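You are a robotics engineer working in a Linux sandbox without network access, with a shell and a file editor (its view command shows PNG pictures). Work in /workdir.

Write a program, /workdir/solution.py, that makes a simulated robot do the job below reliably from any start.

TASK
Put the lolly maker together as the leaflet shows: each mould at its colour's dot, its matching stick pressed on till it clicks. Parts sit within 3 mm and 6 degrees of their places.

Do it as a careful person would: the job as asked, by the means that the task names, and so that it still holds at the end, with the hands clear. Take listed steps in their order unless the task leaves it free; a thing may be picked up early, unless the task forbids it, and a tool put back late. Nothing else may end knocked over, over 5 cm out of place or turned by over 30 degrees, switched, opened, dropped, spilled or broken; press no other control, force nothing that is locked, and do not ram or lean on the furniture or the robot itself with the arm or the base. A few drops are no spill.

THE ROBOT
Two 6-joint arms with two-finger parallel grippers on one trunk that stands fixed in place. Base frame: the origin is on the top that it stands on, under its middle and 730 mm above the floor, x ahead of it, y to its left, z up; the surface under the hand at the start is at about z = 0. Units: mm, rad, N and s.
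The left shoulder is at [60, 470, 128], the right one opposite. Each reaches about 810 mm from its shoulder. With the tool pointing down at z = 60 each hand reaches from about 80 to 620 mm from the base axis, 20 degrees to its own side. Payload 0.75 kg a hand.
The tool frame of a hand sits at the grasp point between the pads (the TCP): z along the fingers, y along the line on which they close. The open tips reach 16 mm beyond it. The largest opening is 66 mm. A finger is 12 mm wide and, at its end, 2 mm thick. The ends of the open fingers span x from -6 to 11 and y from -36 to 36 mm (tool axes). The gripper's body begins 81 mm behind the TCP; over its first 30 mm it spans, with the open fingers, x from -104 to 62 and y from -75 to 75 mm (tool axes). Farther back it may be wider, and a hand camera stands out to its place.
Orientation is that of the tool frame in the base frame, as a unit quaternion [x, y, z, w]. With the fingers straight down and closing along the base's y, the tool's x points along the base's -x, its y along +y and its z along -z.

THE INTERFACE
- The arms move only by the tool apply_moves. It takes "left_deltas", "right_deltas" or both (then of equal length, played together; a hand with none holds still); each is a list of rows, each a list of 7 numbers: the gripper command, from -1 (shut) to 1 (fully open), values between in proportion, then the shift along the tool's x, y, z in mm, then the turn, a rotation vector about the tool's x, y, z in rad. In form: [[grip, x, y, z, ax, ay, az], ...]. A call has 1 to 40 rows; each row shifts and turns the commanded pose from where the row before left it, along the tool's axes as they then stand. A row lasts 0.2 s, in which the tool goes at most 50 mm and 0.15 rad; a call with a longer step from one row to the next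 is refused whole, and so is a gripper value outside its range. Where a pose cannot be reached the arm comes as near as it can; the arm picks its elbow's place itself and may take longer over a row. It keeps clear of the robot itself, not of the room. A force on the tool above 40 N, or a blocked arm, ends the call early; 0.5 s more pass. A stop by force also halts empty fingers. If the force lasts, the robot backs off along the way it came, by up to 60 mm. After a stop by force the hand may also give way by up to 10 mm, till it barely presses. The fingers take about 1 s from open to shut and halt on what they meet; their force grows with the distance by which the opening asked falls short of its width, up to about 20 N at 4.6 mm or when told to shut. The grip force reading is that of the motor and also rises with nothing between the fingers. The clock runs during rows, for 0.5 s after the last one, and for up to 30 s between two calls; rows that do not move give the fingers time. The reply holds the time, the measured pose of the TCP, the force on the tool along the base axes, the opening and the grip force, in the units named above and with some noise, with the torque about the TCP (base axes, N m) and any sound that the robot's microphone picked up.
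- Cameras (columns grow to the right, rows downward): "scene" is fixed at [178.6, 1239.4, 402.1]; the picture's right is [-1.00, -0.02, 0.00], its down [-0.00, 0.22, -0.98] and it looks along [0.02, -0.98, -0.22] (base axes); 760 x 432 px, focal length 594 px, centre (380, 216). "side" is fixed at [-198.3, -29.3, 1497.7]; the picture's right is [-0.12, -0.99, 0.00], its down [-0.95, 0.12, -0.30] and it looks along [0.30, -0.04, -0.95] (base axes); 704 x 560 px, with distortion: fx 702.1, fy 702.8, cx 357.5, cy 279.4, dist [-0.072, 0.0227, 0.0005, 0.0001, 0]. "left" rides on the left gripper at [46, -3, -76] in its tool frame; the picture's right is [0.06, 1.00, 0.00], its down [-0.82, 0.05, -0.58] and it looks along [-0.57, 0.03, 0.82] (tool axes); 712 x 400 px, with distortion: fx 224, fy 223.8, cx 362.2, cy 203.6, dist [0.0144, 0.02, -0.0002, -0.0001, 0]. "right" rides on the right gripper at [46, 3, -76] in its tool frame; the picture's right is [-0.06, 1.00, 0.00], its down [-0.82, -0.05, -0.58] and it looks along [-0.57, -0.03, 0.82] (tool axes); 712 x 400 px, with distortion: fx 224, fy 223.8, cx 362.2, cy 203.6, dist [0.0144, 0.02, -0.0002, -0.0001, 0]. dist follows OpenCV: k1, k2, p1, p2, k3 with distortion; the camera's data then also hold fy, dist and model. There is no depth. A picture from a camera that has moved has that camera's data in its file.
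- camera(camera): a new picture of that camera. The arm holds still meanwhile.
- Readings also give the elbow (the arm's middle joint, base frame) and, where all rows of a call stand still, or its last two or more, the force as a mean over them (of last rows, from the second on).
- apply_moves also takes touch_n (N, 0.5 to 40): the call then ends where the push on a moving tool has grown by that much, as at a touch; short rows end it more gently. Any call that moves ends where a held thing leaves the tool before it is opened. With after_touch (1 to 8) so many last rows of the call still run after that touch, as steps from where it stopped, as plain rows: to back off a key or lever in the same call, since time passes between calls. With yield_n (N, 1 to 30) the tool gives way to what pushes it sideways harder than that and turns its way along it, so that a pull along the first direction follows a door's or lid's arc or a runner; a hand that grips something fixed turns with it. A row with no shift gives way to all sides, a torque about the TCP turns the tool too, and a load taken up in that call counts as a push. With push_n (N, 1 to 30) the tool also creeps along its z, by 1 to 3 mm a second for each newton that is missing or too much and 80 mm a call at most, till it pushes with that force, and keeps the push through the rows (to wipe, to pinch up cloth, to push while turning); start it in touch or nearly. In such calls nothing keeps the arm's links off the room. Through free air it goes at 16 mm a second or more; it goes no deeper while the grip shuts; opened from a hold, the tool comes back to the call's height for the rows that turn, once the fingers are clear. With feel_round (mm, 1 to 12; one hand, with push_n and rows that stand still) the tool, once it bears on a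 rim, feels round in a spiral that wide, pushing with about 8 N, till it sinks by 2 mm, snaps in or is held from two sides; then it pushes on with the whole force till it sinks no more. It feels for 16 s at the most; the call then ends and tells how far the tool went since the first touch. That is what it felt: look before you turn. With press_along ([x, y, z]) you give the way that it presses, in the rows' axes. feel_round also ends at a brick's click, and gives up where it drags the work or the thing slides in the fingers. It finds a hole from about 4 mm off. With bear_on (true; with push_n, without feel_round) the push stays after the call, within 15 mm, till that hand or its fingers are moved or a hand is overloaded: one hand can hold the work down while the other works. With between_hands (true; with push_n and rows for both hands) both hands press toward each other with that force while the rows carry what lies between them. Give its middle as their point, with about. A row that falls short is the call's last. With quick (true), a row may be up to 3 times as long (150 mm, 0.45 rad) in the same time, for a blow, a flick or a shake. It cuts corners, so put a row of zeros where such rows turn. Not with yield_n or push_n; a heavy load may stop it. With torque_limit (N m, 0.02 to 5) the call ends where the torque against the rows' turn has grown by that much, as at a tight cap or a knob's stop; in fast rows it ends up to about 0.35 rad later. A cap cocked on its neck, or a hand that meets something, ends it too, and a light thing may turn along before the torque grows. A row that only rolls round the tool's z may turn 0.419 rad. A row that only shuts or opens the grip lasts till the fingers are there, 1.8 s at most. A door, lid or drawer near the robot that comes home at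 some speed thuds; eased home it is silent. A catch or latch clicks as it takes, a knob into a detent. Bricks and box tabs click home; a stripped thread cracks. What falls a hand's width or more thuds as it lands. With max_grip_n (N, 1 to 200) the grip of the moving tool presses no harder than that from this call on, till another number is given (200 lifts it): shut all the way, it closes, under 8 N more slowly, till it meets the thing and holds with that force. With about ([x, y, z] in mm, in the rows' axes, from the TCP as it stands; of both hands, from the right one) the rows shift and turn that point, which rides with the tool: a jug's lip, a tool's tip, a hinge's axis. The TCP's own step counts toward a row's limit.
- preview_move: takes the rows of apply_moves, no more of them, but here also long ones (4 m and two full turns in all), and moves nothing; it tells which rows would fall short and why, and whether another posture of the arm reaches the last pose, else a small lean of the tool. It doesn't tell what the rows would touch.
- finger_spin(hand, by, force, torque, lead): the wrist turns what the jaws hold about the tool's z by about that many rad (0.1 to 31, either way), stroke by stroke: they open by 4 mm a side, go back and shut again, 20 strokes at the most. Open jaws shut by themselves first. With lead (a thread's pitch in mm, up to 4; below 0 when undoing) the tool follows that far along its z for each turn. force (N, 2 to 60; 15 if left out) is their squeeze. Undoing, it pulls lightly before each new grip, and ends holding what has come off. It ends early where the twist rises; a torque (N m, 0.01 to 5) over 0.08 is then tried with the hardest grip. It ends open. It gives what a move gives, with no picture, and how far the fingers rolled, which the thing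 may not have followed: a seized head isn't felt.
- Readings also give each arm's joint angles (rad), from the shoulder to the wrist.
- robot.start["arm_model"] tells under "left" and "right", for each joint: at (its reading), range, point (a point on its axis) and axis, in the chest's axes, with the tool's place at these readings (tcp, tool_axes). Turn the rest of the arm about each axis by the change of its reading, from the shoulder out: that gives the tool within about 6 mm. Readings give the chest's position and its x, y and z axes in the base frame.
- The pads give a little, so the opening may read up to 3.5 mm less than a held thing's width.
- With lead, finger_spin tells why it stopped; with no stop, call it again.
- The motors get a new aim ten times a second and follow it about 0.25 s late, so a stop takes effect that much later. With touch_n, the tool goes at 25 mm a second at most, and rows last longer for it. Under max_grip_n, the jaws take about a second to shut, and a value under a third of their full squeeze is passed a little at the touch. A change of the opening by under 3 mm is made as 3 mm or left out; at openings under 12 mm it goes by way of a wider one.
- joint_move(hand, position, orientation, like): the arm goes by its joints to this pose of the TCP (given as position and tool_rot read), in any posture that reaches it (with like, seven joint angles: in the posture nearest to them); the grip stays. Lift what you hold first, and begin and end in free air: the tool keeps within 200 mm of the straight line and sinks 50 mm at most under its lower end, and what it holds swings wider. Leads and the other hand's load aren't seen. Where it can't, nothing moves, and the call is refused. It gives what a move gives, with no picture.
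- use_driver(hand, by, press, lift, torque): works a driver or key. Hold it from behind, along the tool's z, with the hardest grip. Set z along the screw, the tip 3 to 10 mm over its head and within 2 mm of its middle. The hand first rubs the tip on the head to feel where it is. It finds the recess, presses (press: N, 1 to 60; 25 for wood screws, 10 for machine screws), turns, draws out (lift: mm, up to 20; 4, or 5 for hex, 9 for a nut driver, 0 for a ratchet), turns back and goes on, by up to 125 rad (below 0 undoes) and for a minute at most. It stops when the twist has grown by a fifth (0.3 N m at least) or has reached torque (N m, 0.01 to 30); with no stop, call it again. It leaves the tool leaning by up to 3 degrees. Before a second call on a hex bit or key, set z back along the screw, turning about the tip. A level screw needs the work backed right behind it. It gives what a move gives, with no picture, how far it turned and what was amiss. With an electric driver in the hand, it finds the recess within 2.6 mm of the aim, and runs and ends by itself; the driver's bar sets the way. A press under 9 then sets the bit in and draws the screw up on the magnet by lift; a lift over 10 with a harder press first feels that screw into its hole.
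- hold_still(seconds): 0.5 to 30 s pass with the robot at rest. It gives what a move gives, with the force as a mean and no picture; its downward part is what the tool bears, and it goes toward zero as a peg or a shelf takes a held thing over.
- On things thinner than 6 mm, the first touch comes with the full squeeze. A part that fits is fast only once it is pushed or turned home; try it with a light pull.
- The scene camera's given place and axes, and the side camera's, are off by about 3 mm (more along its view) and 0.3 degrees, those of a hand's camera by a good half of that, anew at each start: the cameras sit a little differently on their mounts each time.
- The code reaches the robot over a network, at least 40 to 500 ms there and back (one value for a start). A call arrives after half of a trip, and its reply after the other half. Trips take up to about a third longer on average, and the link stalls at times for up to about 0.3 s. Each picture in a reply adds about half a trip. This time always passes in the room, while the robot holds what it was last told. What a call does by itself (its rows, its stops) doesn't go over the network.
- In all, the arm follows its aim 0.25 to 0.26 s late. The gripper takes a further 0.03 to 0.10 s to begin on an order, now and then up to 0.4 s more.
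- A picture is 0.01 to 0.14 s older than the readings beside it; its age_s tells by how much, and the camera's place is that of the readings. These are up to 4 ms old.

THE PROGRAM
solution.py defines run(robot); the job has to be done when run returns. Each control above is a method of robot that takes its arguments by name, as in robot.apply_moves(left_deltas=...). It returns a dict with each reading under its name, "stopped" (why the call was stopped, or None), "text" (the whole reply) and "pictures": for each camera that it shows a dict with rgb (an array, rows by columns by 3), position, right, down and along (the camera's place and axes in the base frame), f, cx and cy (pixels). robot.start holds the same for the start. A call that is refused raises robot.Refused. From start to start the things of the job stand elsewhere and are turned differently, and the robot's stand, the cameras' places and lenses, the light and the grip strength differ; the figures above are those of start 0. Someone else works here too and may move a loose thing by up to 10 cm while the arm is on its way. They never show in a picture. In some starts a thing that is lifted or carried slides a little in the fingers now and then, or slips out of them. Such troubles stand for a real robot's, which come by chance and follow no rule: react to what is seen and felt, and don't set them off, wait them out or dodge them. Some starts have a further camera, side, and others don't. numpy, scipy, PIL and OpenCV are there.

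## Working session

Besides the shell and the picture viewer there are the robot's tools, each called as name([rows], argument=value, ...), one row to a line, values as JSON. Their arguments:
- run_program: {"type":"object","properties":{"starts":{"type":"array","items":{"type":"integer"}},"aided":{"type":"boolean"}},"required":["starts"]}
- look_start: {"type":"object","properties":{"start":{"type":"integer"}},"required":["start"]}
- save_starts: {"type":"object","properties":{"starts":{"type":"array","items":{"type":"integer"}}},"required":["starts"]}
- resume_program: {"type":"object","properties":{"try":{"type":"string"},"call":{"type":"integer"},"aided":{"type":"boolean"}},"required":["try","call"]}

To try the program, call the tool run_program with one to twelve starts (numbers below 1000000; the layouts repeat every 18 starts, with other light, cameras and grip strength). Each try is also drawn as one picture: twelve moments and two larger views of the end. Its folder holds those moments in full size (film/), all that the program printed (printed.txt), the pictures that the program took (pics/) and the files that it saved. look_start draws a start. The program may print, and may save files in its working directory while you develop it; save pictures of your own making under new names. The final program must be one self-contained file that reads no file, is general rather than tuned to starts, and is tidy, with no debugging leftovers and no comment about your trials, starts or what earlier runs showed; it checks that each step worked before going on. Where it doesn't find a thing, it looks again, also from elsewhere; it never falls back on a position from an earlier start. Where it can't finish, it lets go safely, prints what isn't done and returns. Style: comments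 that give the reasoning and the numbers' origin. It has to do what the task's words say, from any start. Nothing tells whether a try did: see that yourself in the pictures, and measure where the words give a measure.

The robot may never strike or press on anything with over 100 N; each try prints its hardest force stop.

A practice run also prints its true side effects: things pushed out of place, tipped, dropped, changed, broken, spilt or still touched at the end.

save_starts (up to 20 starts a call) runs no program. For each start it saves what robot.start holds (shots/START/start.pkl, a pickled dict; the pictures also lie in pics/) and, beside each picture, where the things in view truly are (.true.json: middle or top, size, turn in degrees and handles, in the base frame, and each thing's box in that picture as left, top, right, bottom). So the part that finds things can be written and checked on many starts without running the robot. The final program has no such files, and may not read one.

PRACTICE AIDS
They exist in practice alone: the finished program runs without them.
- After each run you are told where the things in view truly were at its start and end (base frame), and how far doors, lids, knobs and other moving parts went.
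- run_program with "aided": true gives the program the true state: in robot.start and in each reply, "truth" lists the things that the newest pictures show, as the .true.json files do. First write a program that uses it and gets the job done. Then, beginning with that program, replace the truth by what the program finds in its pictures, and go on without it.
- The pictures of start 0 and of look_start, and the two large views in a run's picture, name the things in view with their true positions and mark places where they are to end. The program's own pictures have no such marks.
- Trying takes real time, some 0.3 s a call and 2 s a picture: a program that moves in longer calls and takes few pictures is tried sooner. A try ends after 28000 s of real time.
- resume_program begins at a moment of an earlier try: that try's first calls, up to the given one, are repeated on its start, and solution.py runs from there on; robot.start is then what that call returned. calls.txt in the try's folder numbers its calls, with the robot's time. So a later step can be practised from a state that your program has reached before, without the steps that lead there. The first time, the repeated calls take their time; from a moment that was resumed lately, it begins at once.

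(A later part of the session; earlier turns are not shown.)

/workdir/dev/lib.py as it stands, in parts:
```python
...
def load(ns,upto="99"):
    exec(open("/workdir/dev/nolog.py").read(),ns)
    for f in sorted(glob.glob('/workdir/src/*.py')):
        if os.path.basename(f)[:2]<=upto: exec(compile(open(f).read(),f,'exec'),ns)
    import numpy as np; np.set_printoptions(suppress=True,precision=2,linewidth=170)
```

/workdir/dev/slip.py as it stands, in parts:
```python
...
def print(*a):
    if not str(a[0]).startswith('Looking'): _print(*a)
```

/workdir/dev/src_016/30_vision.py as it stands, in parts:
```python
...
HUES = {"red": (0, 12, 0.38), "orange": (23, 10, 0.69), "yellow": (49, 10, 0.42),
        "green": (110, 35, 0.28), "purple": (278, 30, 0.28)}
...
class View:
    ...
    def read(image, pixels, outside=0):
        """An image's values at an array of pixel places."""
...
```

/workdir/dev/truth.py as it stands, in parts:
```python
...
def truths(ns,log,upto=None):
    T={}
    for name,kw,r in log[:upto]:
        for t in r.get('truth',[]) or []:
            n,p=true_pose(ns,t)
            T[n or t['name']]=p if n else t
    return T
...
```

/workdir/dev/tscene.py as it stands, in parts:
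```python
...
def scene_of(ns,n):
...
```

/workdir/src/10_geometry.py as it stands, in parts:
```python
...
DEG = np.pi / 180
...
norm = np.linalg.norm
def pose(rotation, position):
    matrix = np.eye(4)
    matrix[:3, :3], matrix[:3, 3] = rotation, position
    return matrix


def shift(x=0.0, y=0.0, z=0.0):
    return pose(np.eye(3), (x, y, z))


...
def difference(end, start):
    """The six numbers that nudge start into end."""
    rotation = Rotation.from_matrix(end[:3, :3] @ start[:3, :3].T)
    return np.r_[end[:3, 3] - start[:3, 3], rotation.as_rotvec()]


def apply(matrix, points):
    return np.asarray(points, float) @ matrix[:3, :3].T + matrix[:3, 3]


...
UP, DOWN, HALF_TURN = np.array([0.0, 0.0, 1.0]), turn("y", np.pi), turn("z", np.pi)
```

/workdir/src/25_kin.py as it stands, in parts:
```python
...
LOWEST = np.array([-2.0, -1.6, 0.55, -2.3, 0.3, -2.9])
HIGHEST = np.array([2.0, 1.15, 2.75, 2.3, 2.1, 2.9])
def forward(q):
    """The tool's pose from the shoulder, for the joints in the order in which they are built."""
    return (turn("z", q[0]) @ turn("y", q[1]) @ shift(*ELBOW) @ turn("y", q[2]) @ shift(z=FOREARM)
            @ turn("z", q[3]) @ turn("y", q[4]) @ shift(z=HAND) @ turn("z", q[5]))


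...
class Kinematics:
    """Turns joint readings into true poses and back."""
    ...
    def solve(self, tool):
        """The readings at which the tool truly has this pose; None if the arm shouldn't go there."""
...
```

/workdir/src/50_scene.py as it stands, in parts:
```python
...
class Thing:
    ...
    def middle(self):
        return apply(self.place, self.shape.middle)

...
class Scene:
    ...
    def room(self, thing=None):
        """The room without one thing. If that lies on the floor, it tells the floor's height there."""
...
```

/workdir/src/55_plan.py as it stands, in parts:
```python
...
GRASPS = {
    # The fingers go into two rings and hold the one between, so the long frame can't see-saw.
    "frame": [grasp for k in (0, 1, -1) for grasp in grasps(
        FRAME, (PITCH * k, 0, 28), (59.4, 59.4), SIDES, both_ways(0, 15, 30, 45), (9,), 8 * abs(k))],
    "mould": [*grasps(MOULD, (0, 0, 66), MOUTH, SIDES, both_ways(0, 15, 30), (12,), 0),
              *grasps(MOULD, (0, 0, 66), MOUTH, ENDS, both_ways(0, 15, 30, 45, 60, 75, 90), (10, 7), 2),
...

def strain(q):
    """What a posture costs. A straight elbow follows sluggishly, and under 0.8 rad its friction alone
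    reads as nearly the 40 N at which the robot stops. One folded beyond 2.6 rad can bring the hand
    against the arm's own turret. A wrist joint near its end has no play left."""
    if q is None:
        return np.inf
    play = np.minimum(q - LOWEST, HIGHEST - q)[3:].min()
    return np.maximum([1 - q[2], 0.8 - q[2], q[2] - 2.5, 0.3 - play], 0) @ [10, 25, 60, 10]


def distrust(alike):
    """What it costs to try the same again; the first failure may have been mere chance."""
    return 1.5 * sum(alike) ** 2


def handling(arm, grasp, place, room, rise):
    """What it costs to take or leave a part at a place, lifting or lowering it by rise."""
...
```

```bash
cd /workdir && cp -r src dev/src_018 && python3 - <<'E'
import re
p='src/55_plan.py'; s=open(p).read()
old=s[s.index('def strain(q):'):s.index('def distrust')]
new='''def strain(q):
    """What a posture costs. A straight elbow follows sluggishly, and under 0.8 rad its friction alone
    reads as nearly the 40 N at which the robot stops. A wrist joint near its end has no play left.
    With the elbow folded, preview_move finds the hand in the way of the arm's own turret, 100 mm
    under the shoulder, once the two are within about 195 mm."""
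    if q is None:
        return np.inf
    play = np.minimum(q - LOWEST, HIGHEST - q)[3:].min()
    turret = norm(apply(forward(q), (0, 0, -45)) + 100 * UP) if q[2] > 2.2 else np.inf
    return np.maximum([1 - q[2], 0.8 - q[2], 0.3 - play, 200 - turret], 0) @ [10, 25, 10, 1.5]


'''
s=s.replace(old,new); open(p,'w').write(s)
E
(python3 dev/q1.py 0 1 2 3 4 5 6 7 8 > /tmp/q1a.txt 2>&1 &) ; python3 dev/q1.py 9 10 11 12 13 14 15 16 17 > /tmp/q1b.txt 2>&1; sleep 20; cat /tmp/q1a.txt /tmp/q1b.txt | cut -c1-330
```

```text
{'frame': 30, 'mould': 202, 'stick': 418}
0 30s ff:Lx0(8)@120,-60>Rx0(1) rm:Ly0(5) om:Ly15(7) ym:Ly30(8) gm:Ly30(9) pm:Lx0(12)@180,0>Ry0(5) rs:Rby135(75)@390,0>Ly70(13)>Rx0(3) os:Ry63(14)>Rx0(3) ys:Rby135(27)@120,-210>Ry63(14)>Rx0(3) gs:Ry77(14)>Rx0(3) ps:Rx0(3)
1 32s ff:Lx0(8)@150,-30>Rx0(1) rm:Ly15(7) om:Ly15(7) ym:Ly30(8) gm:Lx0(12)@180,0>Ry0(5) pm:Lx0(12)@180,0>Ry0(5) rs:Rby135(29)@270,150>Ly77(13)>Rx0(5) os:Ry63(14)>Rx0(3) ys:Ry105(31)@120,0>Ry63(14)>Rx0(3) gs:Ry77(14)>Rx0(3) ps:Rby105(26)@150,-60>Ry77(13)>Rx0(3)
2 21s ff:Lx0(9)@120,-60>Rx0(1) rm:Ly0(5) om:Ly30(11) ym:Ly30(8) gm:Ly30(9) pm:Lx0(12)@150,30>Ry0(5) rs:Rx0(3) os:Ry70(26)>Rx0(3) ys:Rby105(27)@390,-60>Ry63(14)>Rx0(3) gs:Ry77(14)>Rx0(3) ps:Ry57(19)>Rx0(3)
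3 25s ff:Lx0(1) rm:Ly0(5) om:Ly0(5) ym:Ly0(5) gm:Ly15(7) pm:Ly30(8) rs:Rby135(27)@420,0>Ly77(13)>Lx0(3) os:Rby135(27)@420,0>Ly63(14)>Lx0(3) ys:Rby120(28)@150,-150>Ry63(14)>Rx0(3) gs:Rby75(26)@420,0>Ry70(13)>Rx0(3) ps:Ry77(13)>Rx0(3)
4 41s ff:Lx0(9)@120,60>Rx0(1) rm:Ly0(5) om:Ly15(7) ym:Ly30(10) gm:Ly30(10) pm:Lx0(12)@180,0>Ry0(5) rs:Rby120(26)@420,0>Ly70(13)>Rx0(3) os:Rby120(27)@420,0>Ly70(14)>Rx0(3) ys:Rby105(27)@420,-90>Ry63(14)>Rx0(3) gs:Rby90(28)@420,-30>Ry70(13)>Rx0(3) ps:Rby105(27)@120,-90>Ry77(13)>Rx0(3)
5 31s ff:Lx0(9)@120,60>Rx0(1) rm:Ly0(5) om:Ly15(7) ym:Ry30(9) gm:Ly30(9) pm:Lx0(12)@180,0>Ry0(5) rs:Ry77(31)@120,-60>Ly70(13)>Rx0(3) os:Ry63(36)@420,-30>Ry63(14)>Rx0(3) ys:Ry70(19)>Rx0(3) gs:Rby135(28)@420,-180>Ry70(13)>Rx0(3) ps:Rx0(3)
6 31s ff:Lx0(9)@120,60>Rx0(1) rm:Ly0(5) om:Ly15(7) ym:Ly30(8) gm:Ly30(9) pm:Lx0(12)@180,0>Ry0(5) red stick unseen os:Rby135(30)@420,-30>Ly70(14)>Rx0(3) ys:Rby90(30)@420,-30>Ry63(14)>Rx0(3) gs:Rby105(29)@120,-90>Ry70(13)>Rx0(3) ps:Ry57(14)>Rx0(3)
7 35s ff:Lx0(8)@120,60>Rx0(1) rm:Ly0(6) om:Ly15(7) ym:Ly30(8) gm:Lx0(12)@180,0>Ry0(5) pm:Lx0(12)@180,0>Ry0(5) rs:Rby90(26)@150,0>Ly70(13)>Rx0(3) os:Rby135(27)@420,0>Ly70(14)>Rx0(3) ys:Ry70(23)>Rx0(3) gs:Rby105(27)@120,-90>Ry70(13)>Rx0(3) ps:Ry77(13)>Rx0(3)
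8 36s ff:Lx0(8)@150,-30>Rx0(1) rm:Ly30(8) om:Lx0(12)@150,-30>Ry0(5) ym:Ry15(7) gm:Lx0(12)@150,-30>Ry0(5) pm:Lx0(12)@150,-30>Ry0(5) rs:Rby90(27)@150,-30>Ly77(13)>Rx0(3) os:Ry105(31)@120,0>Ry63(14)>Rx0(3) ys:Rx0(3) gs:Ry77(14)>Rx0(3) ps:Ry77(13)>Rx0(3)
{'frame': 30, 'mould': 202, 'stick': 418}
9 33s ff:Lx0(10)@210,-30>Rx0(1) rm:Ry15(8) om:Ly45(10) ym:Ry15(7) gm:Lx0(12)@150,-30>Ry0(5) pm:Lx0(12)@150,-30>Ry0(5) rs:Rby120(27)@180,-60>Ry63(14)>Rx0(3) os:Rby105(27)@180,-60>Ry63(14)>Rx0(3) ys:Ry63(14)>Rx0(3) gs:Rby105(55)@150,-30>Ry70(13)>Rx0(3) ps:Ry77(13)>Rx0(3)
10 30s ff:Lx15(4) rm:Ly0(5) om:Lx30(15)@150,0>Ry0(5) ym:Ly15(7) gm:Ly30(8) pm:Ly30(9) rs:Rby135(29)@420,0>Ly70(13)>Lx0(3) os:Ry63(14)>Rx0(3) ys:Rby75(27)@420,0>Ry63(14)>Rx0(3) gs:Rby90(27)@420,-30>Ry70(13)>Rx0(3) ps:Rby105(26)@120,-90>Ry77(13)>Rx0(3)
11 28s ff:Lx0(9)@120,60>Rx0(1) rm:Ly0(5) om:Ly30(9) ym:Ly30(8) gm:Ly30(9) pm:Ry45(11) rs:Ry105(30)@150,0>Ly70(13)>Rx0(3) os:Rby90(28)@420,-30>Ry63(14)>Rx0(3) ys:Ry63(14)>Rx0(3) gs:Ry70(15)>Rx0(3) ps:Rby90(26)@420,-30>Ry77(13)>Rx0(3)
12 35s ff:Lx0(9)@120,-60>Rx0(1) rm:Ly0(5) om:Ly15(7) ym:Ly30(9) gm:Ly30(9) pm:Ry45(9) rs:Rby120(26)@420,-30>Ly70(13)>Rx0(3) os:Rby90(29)@420,-30>Ry63(14)>Rx0(3) ys:Ry70(20)>Rx0(3) gs:Rby90(26)@420,-30>Ry70(13)>Rx0(3) ps:Ry77(14)>Rx0(3)
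13 44s ff:Lx0(9)@120,60>Rx0(1) rm:Ly15(7) om:Ly30(9) ym:Lx0(12)@180,0>Ry0(5) gm:Lx0(12)@180,0>Ry0(5) pm:Lx0(12)@180,0>Ry0(5) rs:Rby90(27)@150,0>Ly70(13)>Rx0(3) os:Ry63(27)>Rx0(3) ys:Ry70(21)>Rx0(3) gs:Rby105(27)@150,30>Ry77(14)>Rx0(3) ps:Rby90(32)@420,-30>Ry77(13)>Rx0(3)
14 29s ff:Lx0(9)@120,60>Rx0(1) rm:Ly0(5) om:Ly15(7) ym:Ly30(8) gm:Ly30(9) pm:Ry30(10) rs:Rby105(73)@420,-60>Ly70(13)>Rx0(3) os:Ry63(14)>Rx0(3) ys:Ry105(36)@420,-30>Ry63(14)>Rx0(3) gs:Ry70(13)>Rx0(3) ps:Rby90(28)@420,-30>Ry77(13)>Rx0(3)
15 31s ff:Lx0(9)@120,-60>Rx0(1) rm:Ly0(5) om:Ly15(7) ym:Ry15(8) gm:Ly30(9) pm:Lx0(12)@180,0>Ry0(5) rs:Ry75(57)@120,90>Ly70(13)>Rx0(3) os:Ry63(14)>Rx0(3) ys:Ry70(20)>Rx0(3) gs:Rby105(26)@120,-90>Ry70(13)>Rx0(3) ps:Rby120(29)@120,-90>Ry77(13)>Rx0(3)
16 39s ff:Lx0(9)@120,60>Rx0(1) rm:Ly0(5) om:Ly15(7) ym:Ly30(10) gm:Ly30(10) pm:Lx0(12)@180,0>Ry0(5) rs:Rby105(42)@450,-30>Ly70(13)>Rx0(3) os:Rby90(30)@420,-30>Ry63(14)>Rx0(3) ys:Rby120(27)@120,-210>Ry63(14)>Rx0(3) gs:Rby135(32)@120,-210>Ry70(13)>Rx0(3) ps:Rby105(26)@120,-90>Ry77(13)>Rx0(3)
17 30s ff:Lx0(9)@120,60>Rx0(1) rm:Ly0(5) om:Ly15(7) ym:Ry30(8) gm:Ly30(9) pm:Lx0(12)@180,0>Ry0(5) rs:Rby105(59)@420,-30>Ly70(13)>Rx0(3) os:Rby90(27)@420,-30>Ry63(14)>Rx0(3) ys:Ry105(31)@420,-30>Ry63(14)>Rx0(3) gs:Ry90(18)>Rx0(3) ps:Ry77(13)>Rx0(3)
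```

```bash
cd /workdir && cat > dev/q6.py <<'E'
import sys,time; sys.path.insert(0,'dev'); import lib,tscene; lib.load(globals(),'55')
def gname(g):
    t=np.degrees(np.arccos(-g.pose[2,2])); return f"{'b' if g.pose[2,3]<-10 else ''}{'x' if abs(g.pose[0,1])>.5 else 'y'}{t:.0f}"
for a in sys.argv[1:]:
    n,j=map(int,a.split(':'))
    start,sc=tscene.scene_of(globals(),n); arms=[Kinematics(start,s) for s in('right','left')]
    b=sc.base.place
    homes=[b@shift(z=36)]+[b@shift(44*(k-2),0,16) for k in range(5)]+[b@shift(44*(k-2),0,98) for k in range(5)]
    for th,home in list(zip([sc.frame]+sc.moulds+sc.sticks,homes))[:6+j]: th.place=home
    th=sc.sticks[j]; room=sc.room(th); L=[]
    for arm,g in itertools.product(arms,GRASPS['stick']):
        c=g.cost+handling(arm,g,th.place,room,70)
        if c<np.inf:
            q=arm.solve(th.place@g.pose); d=norm(apply(forward(q),(0,0,-45))+100*UP)
            L.append((c,f'{arm.side[0]}{gname(g)} c{c:.0f} elbow {q[2]:.2f} d {d:.0f}'))
    print(n,th.name,th.middle().round(),len(L),[x[1] for x in sorted(L)[:4]])
E
python3 dev/q6.py 0:0 14:0 9:3 15:0 17:0 16:0
```

```text
0 red stick [ 201. -426.   22.] 24 ['rby135 c55 elbow 2.46 d 176', 'rby135 c57 elbow 2.47 d 174', 'rby135 c59 elbow 2.61 d 167', 'rby135 c60 elbow 2.62 d 166']
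14 red stick [ 203. -443.   22.] 11 ['rby105 c52 elbow 2.67 d 172', 'rby105 c55 elbow 2.68 d 170', 'rby105 c63 elbow 2.71 d 170', 'rby105 c64 elbow 2.72 d 169']
9 green stick [ 229. -440.   22.] 47 ['ry108 c34 elbow 2.51 d 192', 'rby105 c35 elbow 2.51 d 189', 'rby105 c37 elbow 2.52 d 188', 'ry108 c37 elbow 2.52 d 190']
15 red stick [ 233. -452.   22.] 26 ['ry75 c29 elbow 2.29 d 211', 'ry108 c48 elbow 2.66 d 180', 'rby105 c49 elbow 2.57 d 179', 'rby105 c50 elbow 2.65 d 174']
17 red stick [ 217. -412.   22.] 74 ['ry105 c38 elbow 2.65 d 182', 'rby105 c39 elbow 2.52 d 185', 'ry105 c40 elbow 2.65 d 181', 'rby105 c40 elbow 2.53 d 184']
16 red stick [ 240. -436.   22.] 24 ['rby105 c22 elbow 2.47 d 202', 'rby105 c23 elbow 2.47 d 201', 'rby105 c24 elbow 2.62 d 189', 'rby105 c25 elbow 2.62 d 190']
```

```bash
cd /workdir && ls runs | tr '\n' ' '; echo; python3 dev/sum.py 017_start14 018_start34 018_start36 018_start32 | cut -c1-700; ls dev
```

```text
002_start0 003_start0 003_start10 004_start0 005_start0 005_start10 006_start0 006_start10 007_start0 008_start0 008_start1 008_start10 008_start11 008_start13 008_start14 008_start15 008_start17 008_start2 008_start3 008_start8 008_start9 009_start0 009_start3 010_start0 011_start0 012_start0 012_start3 013_start0 013_start1 013_start2 013_start3 013_start4 013_start5 014_start0 014_start1 014_start2 014_start3 015_start10 015_start4 015_start5 015_start6 015_start7 015_start8 015_start9 016_start11 016_start12 016_start13 016_start14 016_start15 016_start16 016_start17 017_start11 017_start13 017_start14 017_start9 018_start29 018_start30 018_start31 018_start32 018_start33 018_start34 018_start35 018_start36 018_start37 018_start38 019_start0 
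017_start14 1403  f:Lx0@>Rx0 DROP146[282, -103, 149] f:Rx0 rm:Lx0 om:Ly15 DROP271[235, 300, 170] om:Ly15 ym:Ly30 DROP376[290, 65, 204] ym:Ly75@>Ry0 gm:Lx0@ DROP509[199, 15, 132] gm:Ry30 !!577 there is no clear way!! gm:Ry90@>Ry60 pm:Ry30 rs:Rby105@>Ly70 DROP803[332, -35, 182] rs:Ry70>Rx0 os:Ry63>Rx0 ys:Rby135@ DROP996[426, -238, 113] ys:Ry63>Rx0 gs:Ry70>Rx0 ps:Rby90@>Ry63 DROP1208[354, -150, 198] ps:Ry105@>Ry63>Rx0 
   => snaps 5 worst 2.2/2  Counter({'thud': 3}) The lolly maker is put together.
018_start34 891  cal18[0.8 1.1 1.4] f:Lx0@>Rx0 rm:Lx0 om:Ly15 ym:Ry45 gm:Ly30 pm:Lx0@>Ry0 rs:Rby105@>Ly70>Rx0 os:Rby105@>Ry63>Rx0 ys:Rby120@>Ry63>Rx0 gs:Ry63 !!644 the arm is in its own way!! gs:Ry63 !!706 the arm is in its own way!! gs:Ry57 gs:Ry57 gs:Ry63 
   => snaps 3 worst 319.9/118 ['green stick 236.9/118', 'purple stick 319.9/116']  
018_start36 729  f:Lx0@>Rx0 rm:Lx0 om:Ly15 ym:Ry30 gm:Ly30 pm:Lx0@>Ry0 rs:Rby135@>Ly70>Rx0 os:Ry63>Rx0 ys:Rby135@>Ry63>Rx0 gs:Ry77>Rx0 ps:Rx0 
   => snaps 5 worst 2.4/2   The lolly maker is put together.
018_start32 769  f:Lx0@>Rx0 rm:Lx0 om:Ly15 ym:Ly30 gm:Lx0@>Ry0 pm:Ry30 rs:Rby105@>Ly70>Rx0 os:Ry63>Rx0 ys:Rby135@>Ry63>Rx0 gs:Ry70>Rx0 ps:Rby90@>Ry63>Rx0 
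   => snaps 5 worst 1.7/2   The lolly maker is put together.
c1.py
c2.py
c3.py
d1.py
d2.py
d3.py
d4.py
draw.py
e1.py
e2.py
e3.py
e4.py
e5.py
e6.py
e7.py
explib.py
fake.py
fing.py
fing2.py
fiterr.py
ins.py
kin.py
l1.py
l2.py
l3.py
l4.py
lagdata.py
lib.py
mont.py
nolog.py
offcal.py
p1.py
p2.py
p3.py
p4.py
p5.py
q1.py
q2.py
q3.py
q4.py
q5.py
q6.py
r1.py
rec.py
rect.py
runlib.py
s1.py
s10.py
s11.py
s2.py
s3.py
s4.py
s5.py
s6.py
s7.py
s8.py
s9.py
selfcol.py
sfm.py
sfm2.py
shapefit.py
slip.py
src_014
src_016
src_018
sum.py
truth.py
tscene.py
v1.py
v2.py
w1.py
w2.py
w3.py
w4.py
```

```bash
cd /workdir && cat dev/truth.py; cat dev/s11.py; cat dev/ins.py | head -40
```

```text
import numpy as np
def true_pose(ns,t):
    """pose of our origin from a truth entry"""
    n=t['name']; sh,tu=ns['shift'],ns['turn']; D=np.pi/180
    off={'stick':-10,'mould':41,'frame':16,'base':32}
    k=[k for k in off if k in n and 'tray' not in n]
    if not k: return None,None
    k=k[0]
    col=[c for c in ns['HUES'] if c in n]
    return (f'{col[0]} {k}' if col else k), sh(*t['centre'])@tu('z',t['yaw']*D)@tu('y',t.get('tilt',0)*D)@sh(z=-off[k])
def truths(ns,log,upto=None):
    T={}
    for name,kw,r in log[:upto]:
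        for t in r.get('truth',[]) or []:
            n,p=true_pose(ns,t)
            T[n or t['name']]=p if n else t
    return T
def err(ns,thing,place,true):
    if place is None: return 'NONE'
    m=thing.shape.middle; d=ns['apply'](place,m)-ns['apply'](true,m)
    ax=np.degrees(np.arccos(np.clip(place[:3,2]@true[:3,2],-1,1)))
    ro=np.degrees(np.arccos(np.clip(abs(place[:3,1]@true[:3,1]),0,1)))
    return f'{d[0]:.1f},{d[1]:.1f},{d[2]:.1f} ax{ax:.1f} ro{ro:.1f}'
def gauge(ns,things,T):
    ap=ns['apply']; ok=[t for t in things if t.place is not None and t.name in T]
    A=np.array([ap(t.place,t.shape.middle) for t in ok]); B=np.array([ap(T[t.name],t.shape.middle) for t in ok])
    s=ns['least_squares'](lambda x:(ap(ns['flat_pose'](*x),B)-A)[:,:2].ravel(),np.zeros(3),loss='cauchy')
    return ns['flat_pose'](*s.x)
def report(ns,things,T):
    G=gauge(ns,things,T); out=[]
    for t in things:
        if t.place is None: out.append(t.name+':NONE'); continue
        true=G@T[t.name]; m=t.shape.middle; d=np.linalg.norm(ns['apply'](t.place,m)-ns['apply'](true,m))
        ax=np.degrees(np.arccos(np.clip(t.place[:3,2]@true[:3,2],-1,1))); ro=np.degrees(np.arccos(np.clip(abs(t.place[:3,1]@true[:3,1]),0,1)))
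        out.append(f'{t.name[0]}{t.kind[0]}:{d:.1f}/{max(ax,ro):.0f}')
    return ' '.join(out)
# later disturbances of seated parts
import sys,pickle,glob; import numpy as np
for d in [d for a in sys.argv[1:] for d in sorted(glob.glob(f'runs/{a}*'))]:
    log=pickle.load(open(d+'/calls.pkl','rb')); notes=pickle.load(open(d+'/notes.pkl','rb'))
    seated={}; legs=[]
    for k,w,i in notes:
        if k=='leg': name=w[0]; legs.append((i,w[0],w[1]))
        if k=='seated': seated[name]=i
    last={}; o=[]
    for i,(n,kw,r) in enumerate(log):
        for t in r.get('truth') or []:
            nm=t['name'].replace('lolly ','')
            if nm in seated and i>=seated[nm]-1:
                v=np.r_[t['centre'],t['yaw'],t.get('tilt',0)]
                if nm in last:
                    dv=v-last[nm][0]; dv[3]=(dv[3]+90)%180-90
                    L=[l for l in legs if l[0]<=i][-1]
                    if (np.abs(dv[:3]).max()>=2 or np.abs(dv[3:]).max()>=2) and L[1].split()[0]!=nm.split()[0]: o.append(f'{nm} {last[nm][1]}-{i} {dv.astype(int).tolist()} in {L[1]} {L[2]}')
                last[nm]=(v,i)
    if o: print(d[5:],*o[:4],sep='\n   ')
# ins.py run first last [draw]: log of fits/legs between call indices; overlays into v/t.png
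import sys; sys.path.insert(0,'dev'); import lib,runlib,truth,draw,pickle; lib.load(globals(),'55')
d=sys.argv[1]; lo,hi=int(sys.argv[2]),int(sys.argv[3]); mode=sys.argv[4] if len(sys.argv)>4 else ''
log,arms,views=runlib.load_run(globals(),d,only=range(lo,hi+1))
notes=pickle.load(open(d+'/notes.pkl','rb'))
sc=Scene(); sc.set_order(tuple(HUES)); TH={t.name:t for t in [sc.base,sc.frame,sc.holders]+sc.moulds+sc.sticks}
sv=[n for n in notes if n[0]=='survey'][0]
for k,p in sv[1].items(): TH[k].place=p
G=truth.gauge(globals(),list(TH.values()),truth.truths(globals(),log,sv[2]))
np.set_printoptions(precision=1); tiles=[]; ev=[]
for kind,w,i in notes:
    if not lo<=i<=hi+1: continue
    if kind=='fit':
        name,guess,place,n,share,vn=w; th=TH[name]; m=th.shape.middle
        if vn<i-2 or n==0: continue
        T=truth.truths(globals(),log[vn:vn+1]); dd=difference(place,guess)
        ev.append((vn,f"fit {name} n{n} sh{share:.2f} moved {norm(apply(place,m)-apply(guess,m)):.1f}/{norm(dd[3:])/DEG:.1f} z{place[2,3]:.1f} "+(truth.err(globals(),th,place,G@T[name]) if name in T else '')))
        if 'd' in mode and vn in views:
            t=draw.crop(globals(),views[vn],[th],apply(place,m),*((356,130,1.0) if th.kind in('frame','base') and 'w' in mode else (178,130,1.2) if 'w' not in mode else (356,130,1.0)),places=[place])
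            cv2.putText(t,f'{vn} {name}',(5,15),0,.5,(255,255,0),1); tiles.append(t)
    elif kind=='leg': ev.append((i-.5,'LEG %s %s %s %s'%w[:4]))
    elif kind not in('cal','survey'): ev.append((i-.5,kind+' '+' '.join(str(x) for x in w)))
if 'm' in mode:
    for i in range(lo,min(hi+1,len(log))):
        name,kw,r=log[i]
        if name in('apply_moves','joint_move'):
            s=kw.get('hand') or ('left' if 'left_deltas' in kw else 'right')
            if 'refused' in r: ev.append((i,str(r))); continue
            q=np.delete(r[s+'_joint angles'],2)*([-1,1,1,-1,1,-1] if s=='left' else 1)
            ev.append((i,f"  {s[0]} rows{len(kw.get(s+'_deltas',[]))} {arms[s].tool(q)[:3,3]} F{np.array(r[s+'_ft_force']).round()} o{r[s+'_opening']} g{r[s+'_grasp_force']} {r['stopped'] or ''} {[v for k,v in r.items() if 'sound' in k or 'hear' in k] or ''}"))
for i,t in sorted(ev,key=lambda e:e[0]): print(int(i+.5),t)
if tiles:
    c=2 if 'w' in mode else 3
    while len(tiles)%c: tiles.append(0*tiles[0])
    cv2.imwrite('v/t.png',np.vstack([np.hstack(tiles[i:i+c]) for i in range(0,len(tiles),c)])[...,::-1])
```

```bash
cd /workdir && cat src/30_vision.py
```

```text
# ------------------------------------------------------------------------------------------------
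# Seeing. A thing is measured by fitting its shape's silhouette to the edges in hand pictures.
# ------------------------------------------------------------------------------------------------

# Per colour: its hue, the half width of its hue band (degrees) and its least saturation. The wood
# (hue 31, saturation up to 0.65) is what holds orange to so high a saturation.
HUES = {"red": (0, 12, 0.38), "orange": (23, 10, 0.69), "yellow": (49, 10, 0.42),
        "green": (110, 35, 0.28), "purple": (278, 30, 0.28)}
# Layers of a picture are kept as bytes, with this value for 1.
UNIT = 36
# Corners of a finger in the tool frame, y counted from its pad; triangulated in its pictures.
FINGER = np.array([(8, 0, 16), (-2, 0, 16), (8, 1.5, 16), (-2, 1.5, 16), (-23, 5, -56),
                   (19, 6, -38), (19, 22, -38), (-23, 24, -56)], float)
KNUCKLE = np.array([(x, y, z) for y in (6, 24)
                    for x, z in ((18, -38), (27, -46), (31, -53), (26, -66), (-23, -56), (-23, -66))])


class View:
    """One picture of a hand camera, freed of distortion."""

    def __init__(self, arm, picture, opening):
        self.arm, self.opening = arm, opening
        axes = np.array([picture["right"], picture["down"], picture["along"]]).T
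        self.joints = arm.joints_at_camera(pose(axes, picture["position"]))
        # The given centre counts from the picture's corner, OpenCV from the first pixel's middle.
        self.focal = np.array([picture["f"], picture.get("fy", picture["f"])])
        self.centre = np.array([picture["cx"], picture["cy"]]) - 0.5
        matrix = np.eye(3)
        matrix[[0, 1], [0, 1]], matrix[:2, 2] = self.focal, self.centre
        height, width = picture["rgb"].shape[:2]
        self.size = np.array([width, height])
        maps = cv2.initUndistortRectifyMap(matrix, np.array(picture.get("dist", np.zeros(5))), None,
                                           matrix, (width, height), cv2.CV_32FC1)
        self.rgb = cv2.remap(picture["rgb"], *maps, cv2.INTER_CUBIC)
        self.framed = ((maps[0] > 2) & (maps[0] < width - 3) & (maps[1] > 2) & (maps[1] < height - 3))
        self.layers = {}
        self.update()

    def update(self):
        """Takes over the arm's present calibration."""
        self.tool = self.arm.tool(self.joints)
        self.camera = self.tool @ self.arm.mount
        self.blind = (~self.framed).astype(np.uint8)
        for corners, side in itertools.product((FINGER, KNUCKLE), (1, -1)):
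            self.cover(self.blind, apply(self.tool, (corners + [0, self.opening / 2, 0]) * [1, side, 1]))
        self.blind = cv2.dilate(self.blind, np.ones((7, 7), np.uint8))

    def project(self, points):
        local = (points - self.camera[:3, 3]) @ self.camera[:3, :3]
        return local[..., :2] / np.maximum(local[..., 2:], 5) * self.focal + self.centre

    def on_level(self, pixels, z):
        """Where the rays through pixels meet the level z."""
        flat = (np.atleast_2d(pixels) - self.centre) / self.focal
        rays = np.c_[flat, np.ones(len(flat))] @ self.camera[:3, :3].T
        return self.camera[:3, 3] + rays * ((z - self.camera[2, 3]) / np.minimum(rays[:, 2:], -1e-3))

    def cover(self, mask, points):
        hull = cv2.convexHull(np.round(self.project(points).clip(-5000, 5000)).astype(np.int32))
        cv2.fillConvexPoly(mask, hull, 1)

    @staticmethod
    def read(image, pixels, outside=0):
        """An image's values at an array of pixel places."""
        flat = np.reshape(pixels, (-1, 2)).astype(np.float32)
        # OpenCV takes maps of limited side length only, so the places go in rows of 1024.
        grid = np.resize(flat, (len(flat) // 1024 + 1, 1024, 2))
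        values = cv2.remap(image, grid, None, cv2.INTER_LINEAR, borderValue=(outside,) * 3)
        values = values.reshape(-1, *image.shape[2:])[:len(flat)]
        return values.reshape(*np.shape(pixels)[:-1], *image.shape[2:])

    def sees(self, pixels):
        return self.read(self.blind, pixels, 1) == 0

    def layer(self, colour):
        """An image that is higher by about UNIT on things of this colour than beside them."""
        if colour not in self.layers:
            rgb = cv2.GaussianBlur(self.rgb.astype(np.float32), (0, 0), 0.6)
            hue, saturation, value = cv2.split(cv2.cvtColor(rgb, cv2.COLOR_RGB2HSV))
            if colour in HUES:
                middle, width, least = HUES[colour]
                off = np.abs((hue - middle + 180) % 360 - 180)
                layer = (ramp(off, width + 2, width - 2) * ramp(value, 12, 24)
                         * ramp(saturation, least - 0.05, least + 0.05))
                if colour == "orange":
                    # A flank that mirrors white plastic pales, but at a hue of 17 to 22, redder than wood.
                    pale = ramp(np.abs(hue - 18), 6.5, 4.5) * ramp(saturation, 0.28, 0.38) * ramp(value, 70, 90)
                    layer = np.maximum(layer, cv2.morphologyEx(pale, cv2.MORPH_OPEN, np.ones((3, 3), np.uint8)))
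                # Highlights leave thin pale streaks.
                layer = cv2.morphologyEx(layer, cv2.MORPH_CLOSE, np.ones((5, 5), np.uint8))
            elif colour == "wood":
                layer = (np.abs(hue - 31) < 7) & (np.abs(saturation - 0.52) < 0.17) & (value > 45)
            else:
                # White plastic is some 1.6 times as bright as the tray, in its weakest channel.
                layer = 2 * np.log(rgb.min(2) / 10 + 1)
                if colour == "thin white":
                    layer = cv2.morphologyEx(layer, cv2.MORPH_TOPHAT, np.ones((27, 27), np.uint8))
                    layer = ramp(layer, 0.3, 0.7) * ramp(saturation, 0.3, 0.2)
            self.layers[colour] = np.round(layer * UNIT).astype(np.uint8)
        return self.layers[colour]

    def shows(self, colour, points):
        """How much of a colour the picture has at points in the room, and which of them it sees."""
        pixels = self.project(points)
        return self.read(self.layer(colour), pixels) / UNIT, self.sees(pixels)

    def patches(self, colour, level, taken=0):
        """Each patch of a colour: its middle, its area in mm2 if it lay on that level, and its mask."""
        layer = self.layer(colour)
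        solid_part = (layer > UNIT / 2) & (self.blind | taken == 0)
        count, labels, stats, _ = cv2.connectedComponentsWithStats(solid_part.astype(np.uint8))
        for label in np.flatnonzero(stats[1:count, cv2.CC_STAT_AREA] > 15) + 1:
            mask = cv2.dilate((labels == label).astype(np.uint8), np.ones((3, 3), np.uint8))
            moments = cv2.moments(layer * mask)
            middle = np.array([moments["m10"], moments["m01"]]) / moments["m00"]
            corner, *sides = self.on_level(middle + [(0, 0), (1, 0), (0, 1)], level)
            yield middle, moments["m00"] / UNIT * norm(np.cross(*(sides - corner))), mask

    def depths(self, points):
        """An image of how near a cloud of points comes, with the gaps between the points closed."""
        column, row = np.round(self.project(points)).astype(int).T
        depth = (points - self.camera[:3, 3]) @ self.camera[:3, 2]
        inside = (depth > 20) & (column >= 0) & (column < self.size[0]) & (row >= 0) & (row < self.size[1])
        image = np.full(self.size[::-1], 5000, np.float32)
        np.minimum.at(image, (row[inside], column[inside]), depth[inside].astype(np.float32))
        return cv2.erode(image, np.ones((7, 7), np.uint8))

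    def mask(self, shape, place, scale=1):
        """Where a shape covers the picture, with scale pixels for each of the picture's."""
        eye = apply(inv(place), self.camera[:3, 3])
        front = np.einsum("ij,ij->i", shape.normals, eye - shape.centres) > 0
        pixels = (self.project(apply(place, shape.vertices)).clip(-2000, 2000) + 0.5) * scale - 0.5
        mask = np.zeros(self.size[::-1] * scale, np.uint8)
        for face in np.round(pixels * 8).astype(np.int32)[shape.faces[front]]:
            cv2.fillConvexPoly(mask, face, 1, shift=3)
        return mask, front

    def silhouette(self, shape, place):
        """Points along a shape's outline in this picture, 3 pixels apart, with outward normals."""
        mask, front = self.mask(shape, place, 2)
        edges = shape.edges[front[shape.edges[:, 2]] != front[shape.edges[:, 3]]]
        ends = apply(place, shape.vertices[np.where(front[edges[:, 2:3]], edges[:, :2], edges[:, 1::-1])])
        pixels = self.project(ends).clip(-2000, 2000)
        along = pixels[:, 1] - pixels[:, 0]
        length = norm(along, axis=1) + 1e-9
        passed = np.cumsum(length)
        at = np.arange(1.5, length.sum(), 3.0)
        index = np.searchsorted(passed, at)
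        back = ((passed[index] - at) / length[index])[:, None]
        points = ends[index, 0] * back + ends[index, 1] * (1 - back)
        normals = along[index, ::-1] / length[index, None] * [-1, 1]
        pixels = self.project(points)
        keep = self.sees(pixels)
        for out in (1.5, 3):
            keep &= self.read(mask, (pixels + out * normals) * 2 + 0.5) == 0
        return points[keep], pixels[keep], normals[keep]

    def edge_offsets(self, colour, pixels, normals, reach):
        """How far out along each normal the colour ends, and whether it does within reach."""
        steps = np.arange(-reach - 2, reach + 2.1, 0.5)
        line = pixels[:, None] + steps[:, None] * normals[:, None]
        sums = np.cumsum(self.read(self.layer(colour), line) / UNIT, axis=1)
        drop = (2 * sums[:, 4:-4] - sums[:, :-8] - sums[:, 8:]) / 4
        if colour == "white":
            # The base mirrors the lamps, and may be brighter than the plastic as well as darker.
            drop = np.maximum(1.5 * drop, -drop)
        drop = np.minimum(drop, 1)
        drop[~self.sees(line[:, 4:-4])] = 0
        best = np.argmax(drop * (1 - 0.35 * np.abs(steps[4:-4]) / reach), axis=1)
        found = drop[np.arange(len(best)), best] > 0.3
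        rough = steps[4:-4][best] + 0.25
        # Blur shifts a colour's border by up to a pixel, but not the steepest change of the picture.
        near = np.arange(-2, 2.1, 0.5)
        line = pixels[:, None] + (rough[:, None] + near)[..., None] * normals[:, None]
        rgb = self.read(self.rgb, line).astype(float)
        change = rgb[:, 2:] - rgb[:, :-2]
        slope = np.einsum("ijk,ik->ij", change, change.sum(1))
        weight = np.maximum(slope - 0.5 * slope.max(1, keepdims=True), 0) + 1e-9
        return rough + weight @ near[1:-1] / weight.sum(1), found

    def evidence(self, parts, place, pivot, reach, screen):
        """Normal equations for the twist about a pivot that brings silhouettes onto their edges.

        parts holds (shape, colour) pairs; screen holds the depths of what else may be in front.
        Also returns how many points of the silhouettes are in sight, and how many lie on an edge.
        """
        rows, offsets, in_sight = [np.zeros((0, 6))], [np.zeros(0)], 0
        for shape, colour in parts:
            points, pixels, normals = self.silhouette(shape, place)
            depth = (points - self.camera[:3, 3]) @ self.camera[:3, 2]
            clear = self.read(screen, pixels) > depth - 6
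            points, pixels, normals, depth = points[clear], pixels[clear], normals[clear], depth[clear]
            if len(points) == 0:
                continue
            offset, found = self.edge_offsets(colour, pixels, normals, reach)
            slope = np.c_[normals * self.focal, -np.sum(normals * (pixels - self.centre), axis=1)]
            slope = (slope / np.maximum(depth, 5)[:, None]) @ self.camera[:3, :3].T @ pivot[:3, :3]
            rows.append(np.c_[slope, np.cross(apply(inv(pivot), points), slope)][found])
            offsets.append(offset[found])
            in_sight += len(points)
        rows, offsets = np.vstack(rows), np.concatenate(offsets)
        # Neighbouring edge points err alike, so each counts as if it were good to a pixel only.
        weight = 1 / (1 + (offsets / (0.25 * reach)) ** 2)
        matrix, vector = (rows.T * weight) @ rows, (rows.T * weight) @ offsets
        # No picture tells more than its own place is known: the joints read in steps of 1.5 mrad.
        limit = inv(np.eye(6) + matrix * np.repeat([0.25, 0.04 * DEG], 3) ** 2)
        return limit @ matrix, limit @ vector, in_sight, int(np.sum(np.abs(offsets) < 1.2))

    def votes(self, colour, taken):
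        """Per pixel: 1 for a colour, -1 for the ground, about 0 for whatever could hide that colour."""
        hiding = np.max([self.layer(other) for other in (*HUES, "thin white") if other != colour], axis=0)
        votes = np.minimum((2.0 * self.layer(colour) + 0.75 * hiding) / UNIT - 1, 1).astype(np.float32)
        votes[(self.blind | taken) > 0] = 0
        return votes

    def poll(self, votes, shape, place):
        """The sum of the votes that a shape covers, in mm2."""
        bodies = [np.round(self.project(apply(place, body[::2]))).astype(np.int32) for body in shape.bodies]
        low = np.clip(np.min([body.min(0) for body in bodies], axis=0), 0, self.size - 1)
        high = np.clip(np.max([body.max(0) for body in bodies], axis=0) + 1, low + 1, self.size)
        mask = np.zeros((high - low)[::-1], np.uint8)
        for body in bodies:
            cv2.fillConvexPoly(mask, cv2.convexHull((body - low).astype(np.int32)), 1)
        depth = (apply(place, shape.middle) - self.camera[:3, 3]) @ self.camera[:3, 2]
        return np.sum(votes[low[1]:high[1], low[0]:high[0]] * mask) * depth ** 2 / self.focal.prod()
```

```bash
cd /workdir && cat > dev/s12.py <<'E'
# measured seating (close look after release) against the truth at that moment
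import sys,pickle,glob; sys.path.insert(0,'dev'); import numpy as np,truth,lib; lib.load(globals(),'20'); HUES=('red','orange','yellow','green','purple')
R={'frame':[],'mould':[],'stick':[]}; ends=[]
for d in [d for a in sys.argv[1:] for d in sorted(glob.glob(f'runs/{a}*'))]:
    try: log=pickle.load(open(d+'/calls.pkl','rb')); notes=pickle.load(open(d+'/notes.pkl','rb'))
    except Exception: continue
    for k,w,i in notes:
        if k=='leg': name=w[0]
        if k=='seated':
            T=truth.truths(globals(),log,i)
            if name not in T: continue
            b=T['base']; kind=name.split()[-1]
            if b[0,1]<0: b=b@HALF_TURN
            j=HUES.index(name.split()[0]) if kind!='frame' else 2
            z,m={'frame':(36,16),'mould':(16,41),'stick':(98,-10)}[kind]; h=b@shift(44*(j-2),0,z)
            dist=norm(apply(T[name],(0,0,m))-apply(h,(0,0,m))); ang=min(norm(difference(T[name]@w_,h)[3:]) for w_ in(np.eye(4),HALF_TURN))/DEG
            R[kind].append((w[0],w[1],dist,ang))
for k,v in R.items():
    v=np.array(v); print(k,len(v)); print(' pct 50/90/97/100 measured d,a true d,a\n',np.percentile(v,[50,90,97,100],axis=0).round(1))
v=np.array(R['stick']); print(v[np.argsort(-np.maximum(v[:,0]/3,v[:,1]/4))[:10]].round(1))
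E
python3 dev/s12.py 015 016 017 018
```

```text
frame 26
 pct 50/90/97/100 measured d,a true d,a
 [[1.5 0.7 1.  0. ]
 [1.9 1.2 1.2 0. ]
 [2.  1.4 1.4 0.3]
 [2.2 1.5 1.4 1. ]]
mould 130
 pct 50/90/97/100 measured d,a true d,a
 [[ 1.4  1.6  1.2  1. ]
 [ 2.4  2.9  2.   2.3]
 [ 3.5  3.6  2.2  4. ]
 [ 4.4  8.7  2.4 12.6]]
stick 123
 pct 50/90/97/100 measured d,a true d,a
 [[1.6 1.5 1.4 1. ]
 [2.6 2.2 2.  2.2]
 [3.2 2.5 2.2 3. ]
 [4.5 4.5 2.5 3.2]]
[[4.5 0.9 2.2 1. ]
 [4.1 1.3 2.2 2.2]
 [3.6 1.1 2.1 1. ]
 [2.4 4.5 2.2 3.2]
 [3.2 2.5 1.  1.4]
 [3.2 1.1 1.4 1.4]
 [2.9 0.7 2.3 1. ]
 [2.9 1.1 1.4 1.4]
 [2.9 0.7 1.7 2. ]
 [2.7 2.  1.  2.2]]
```

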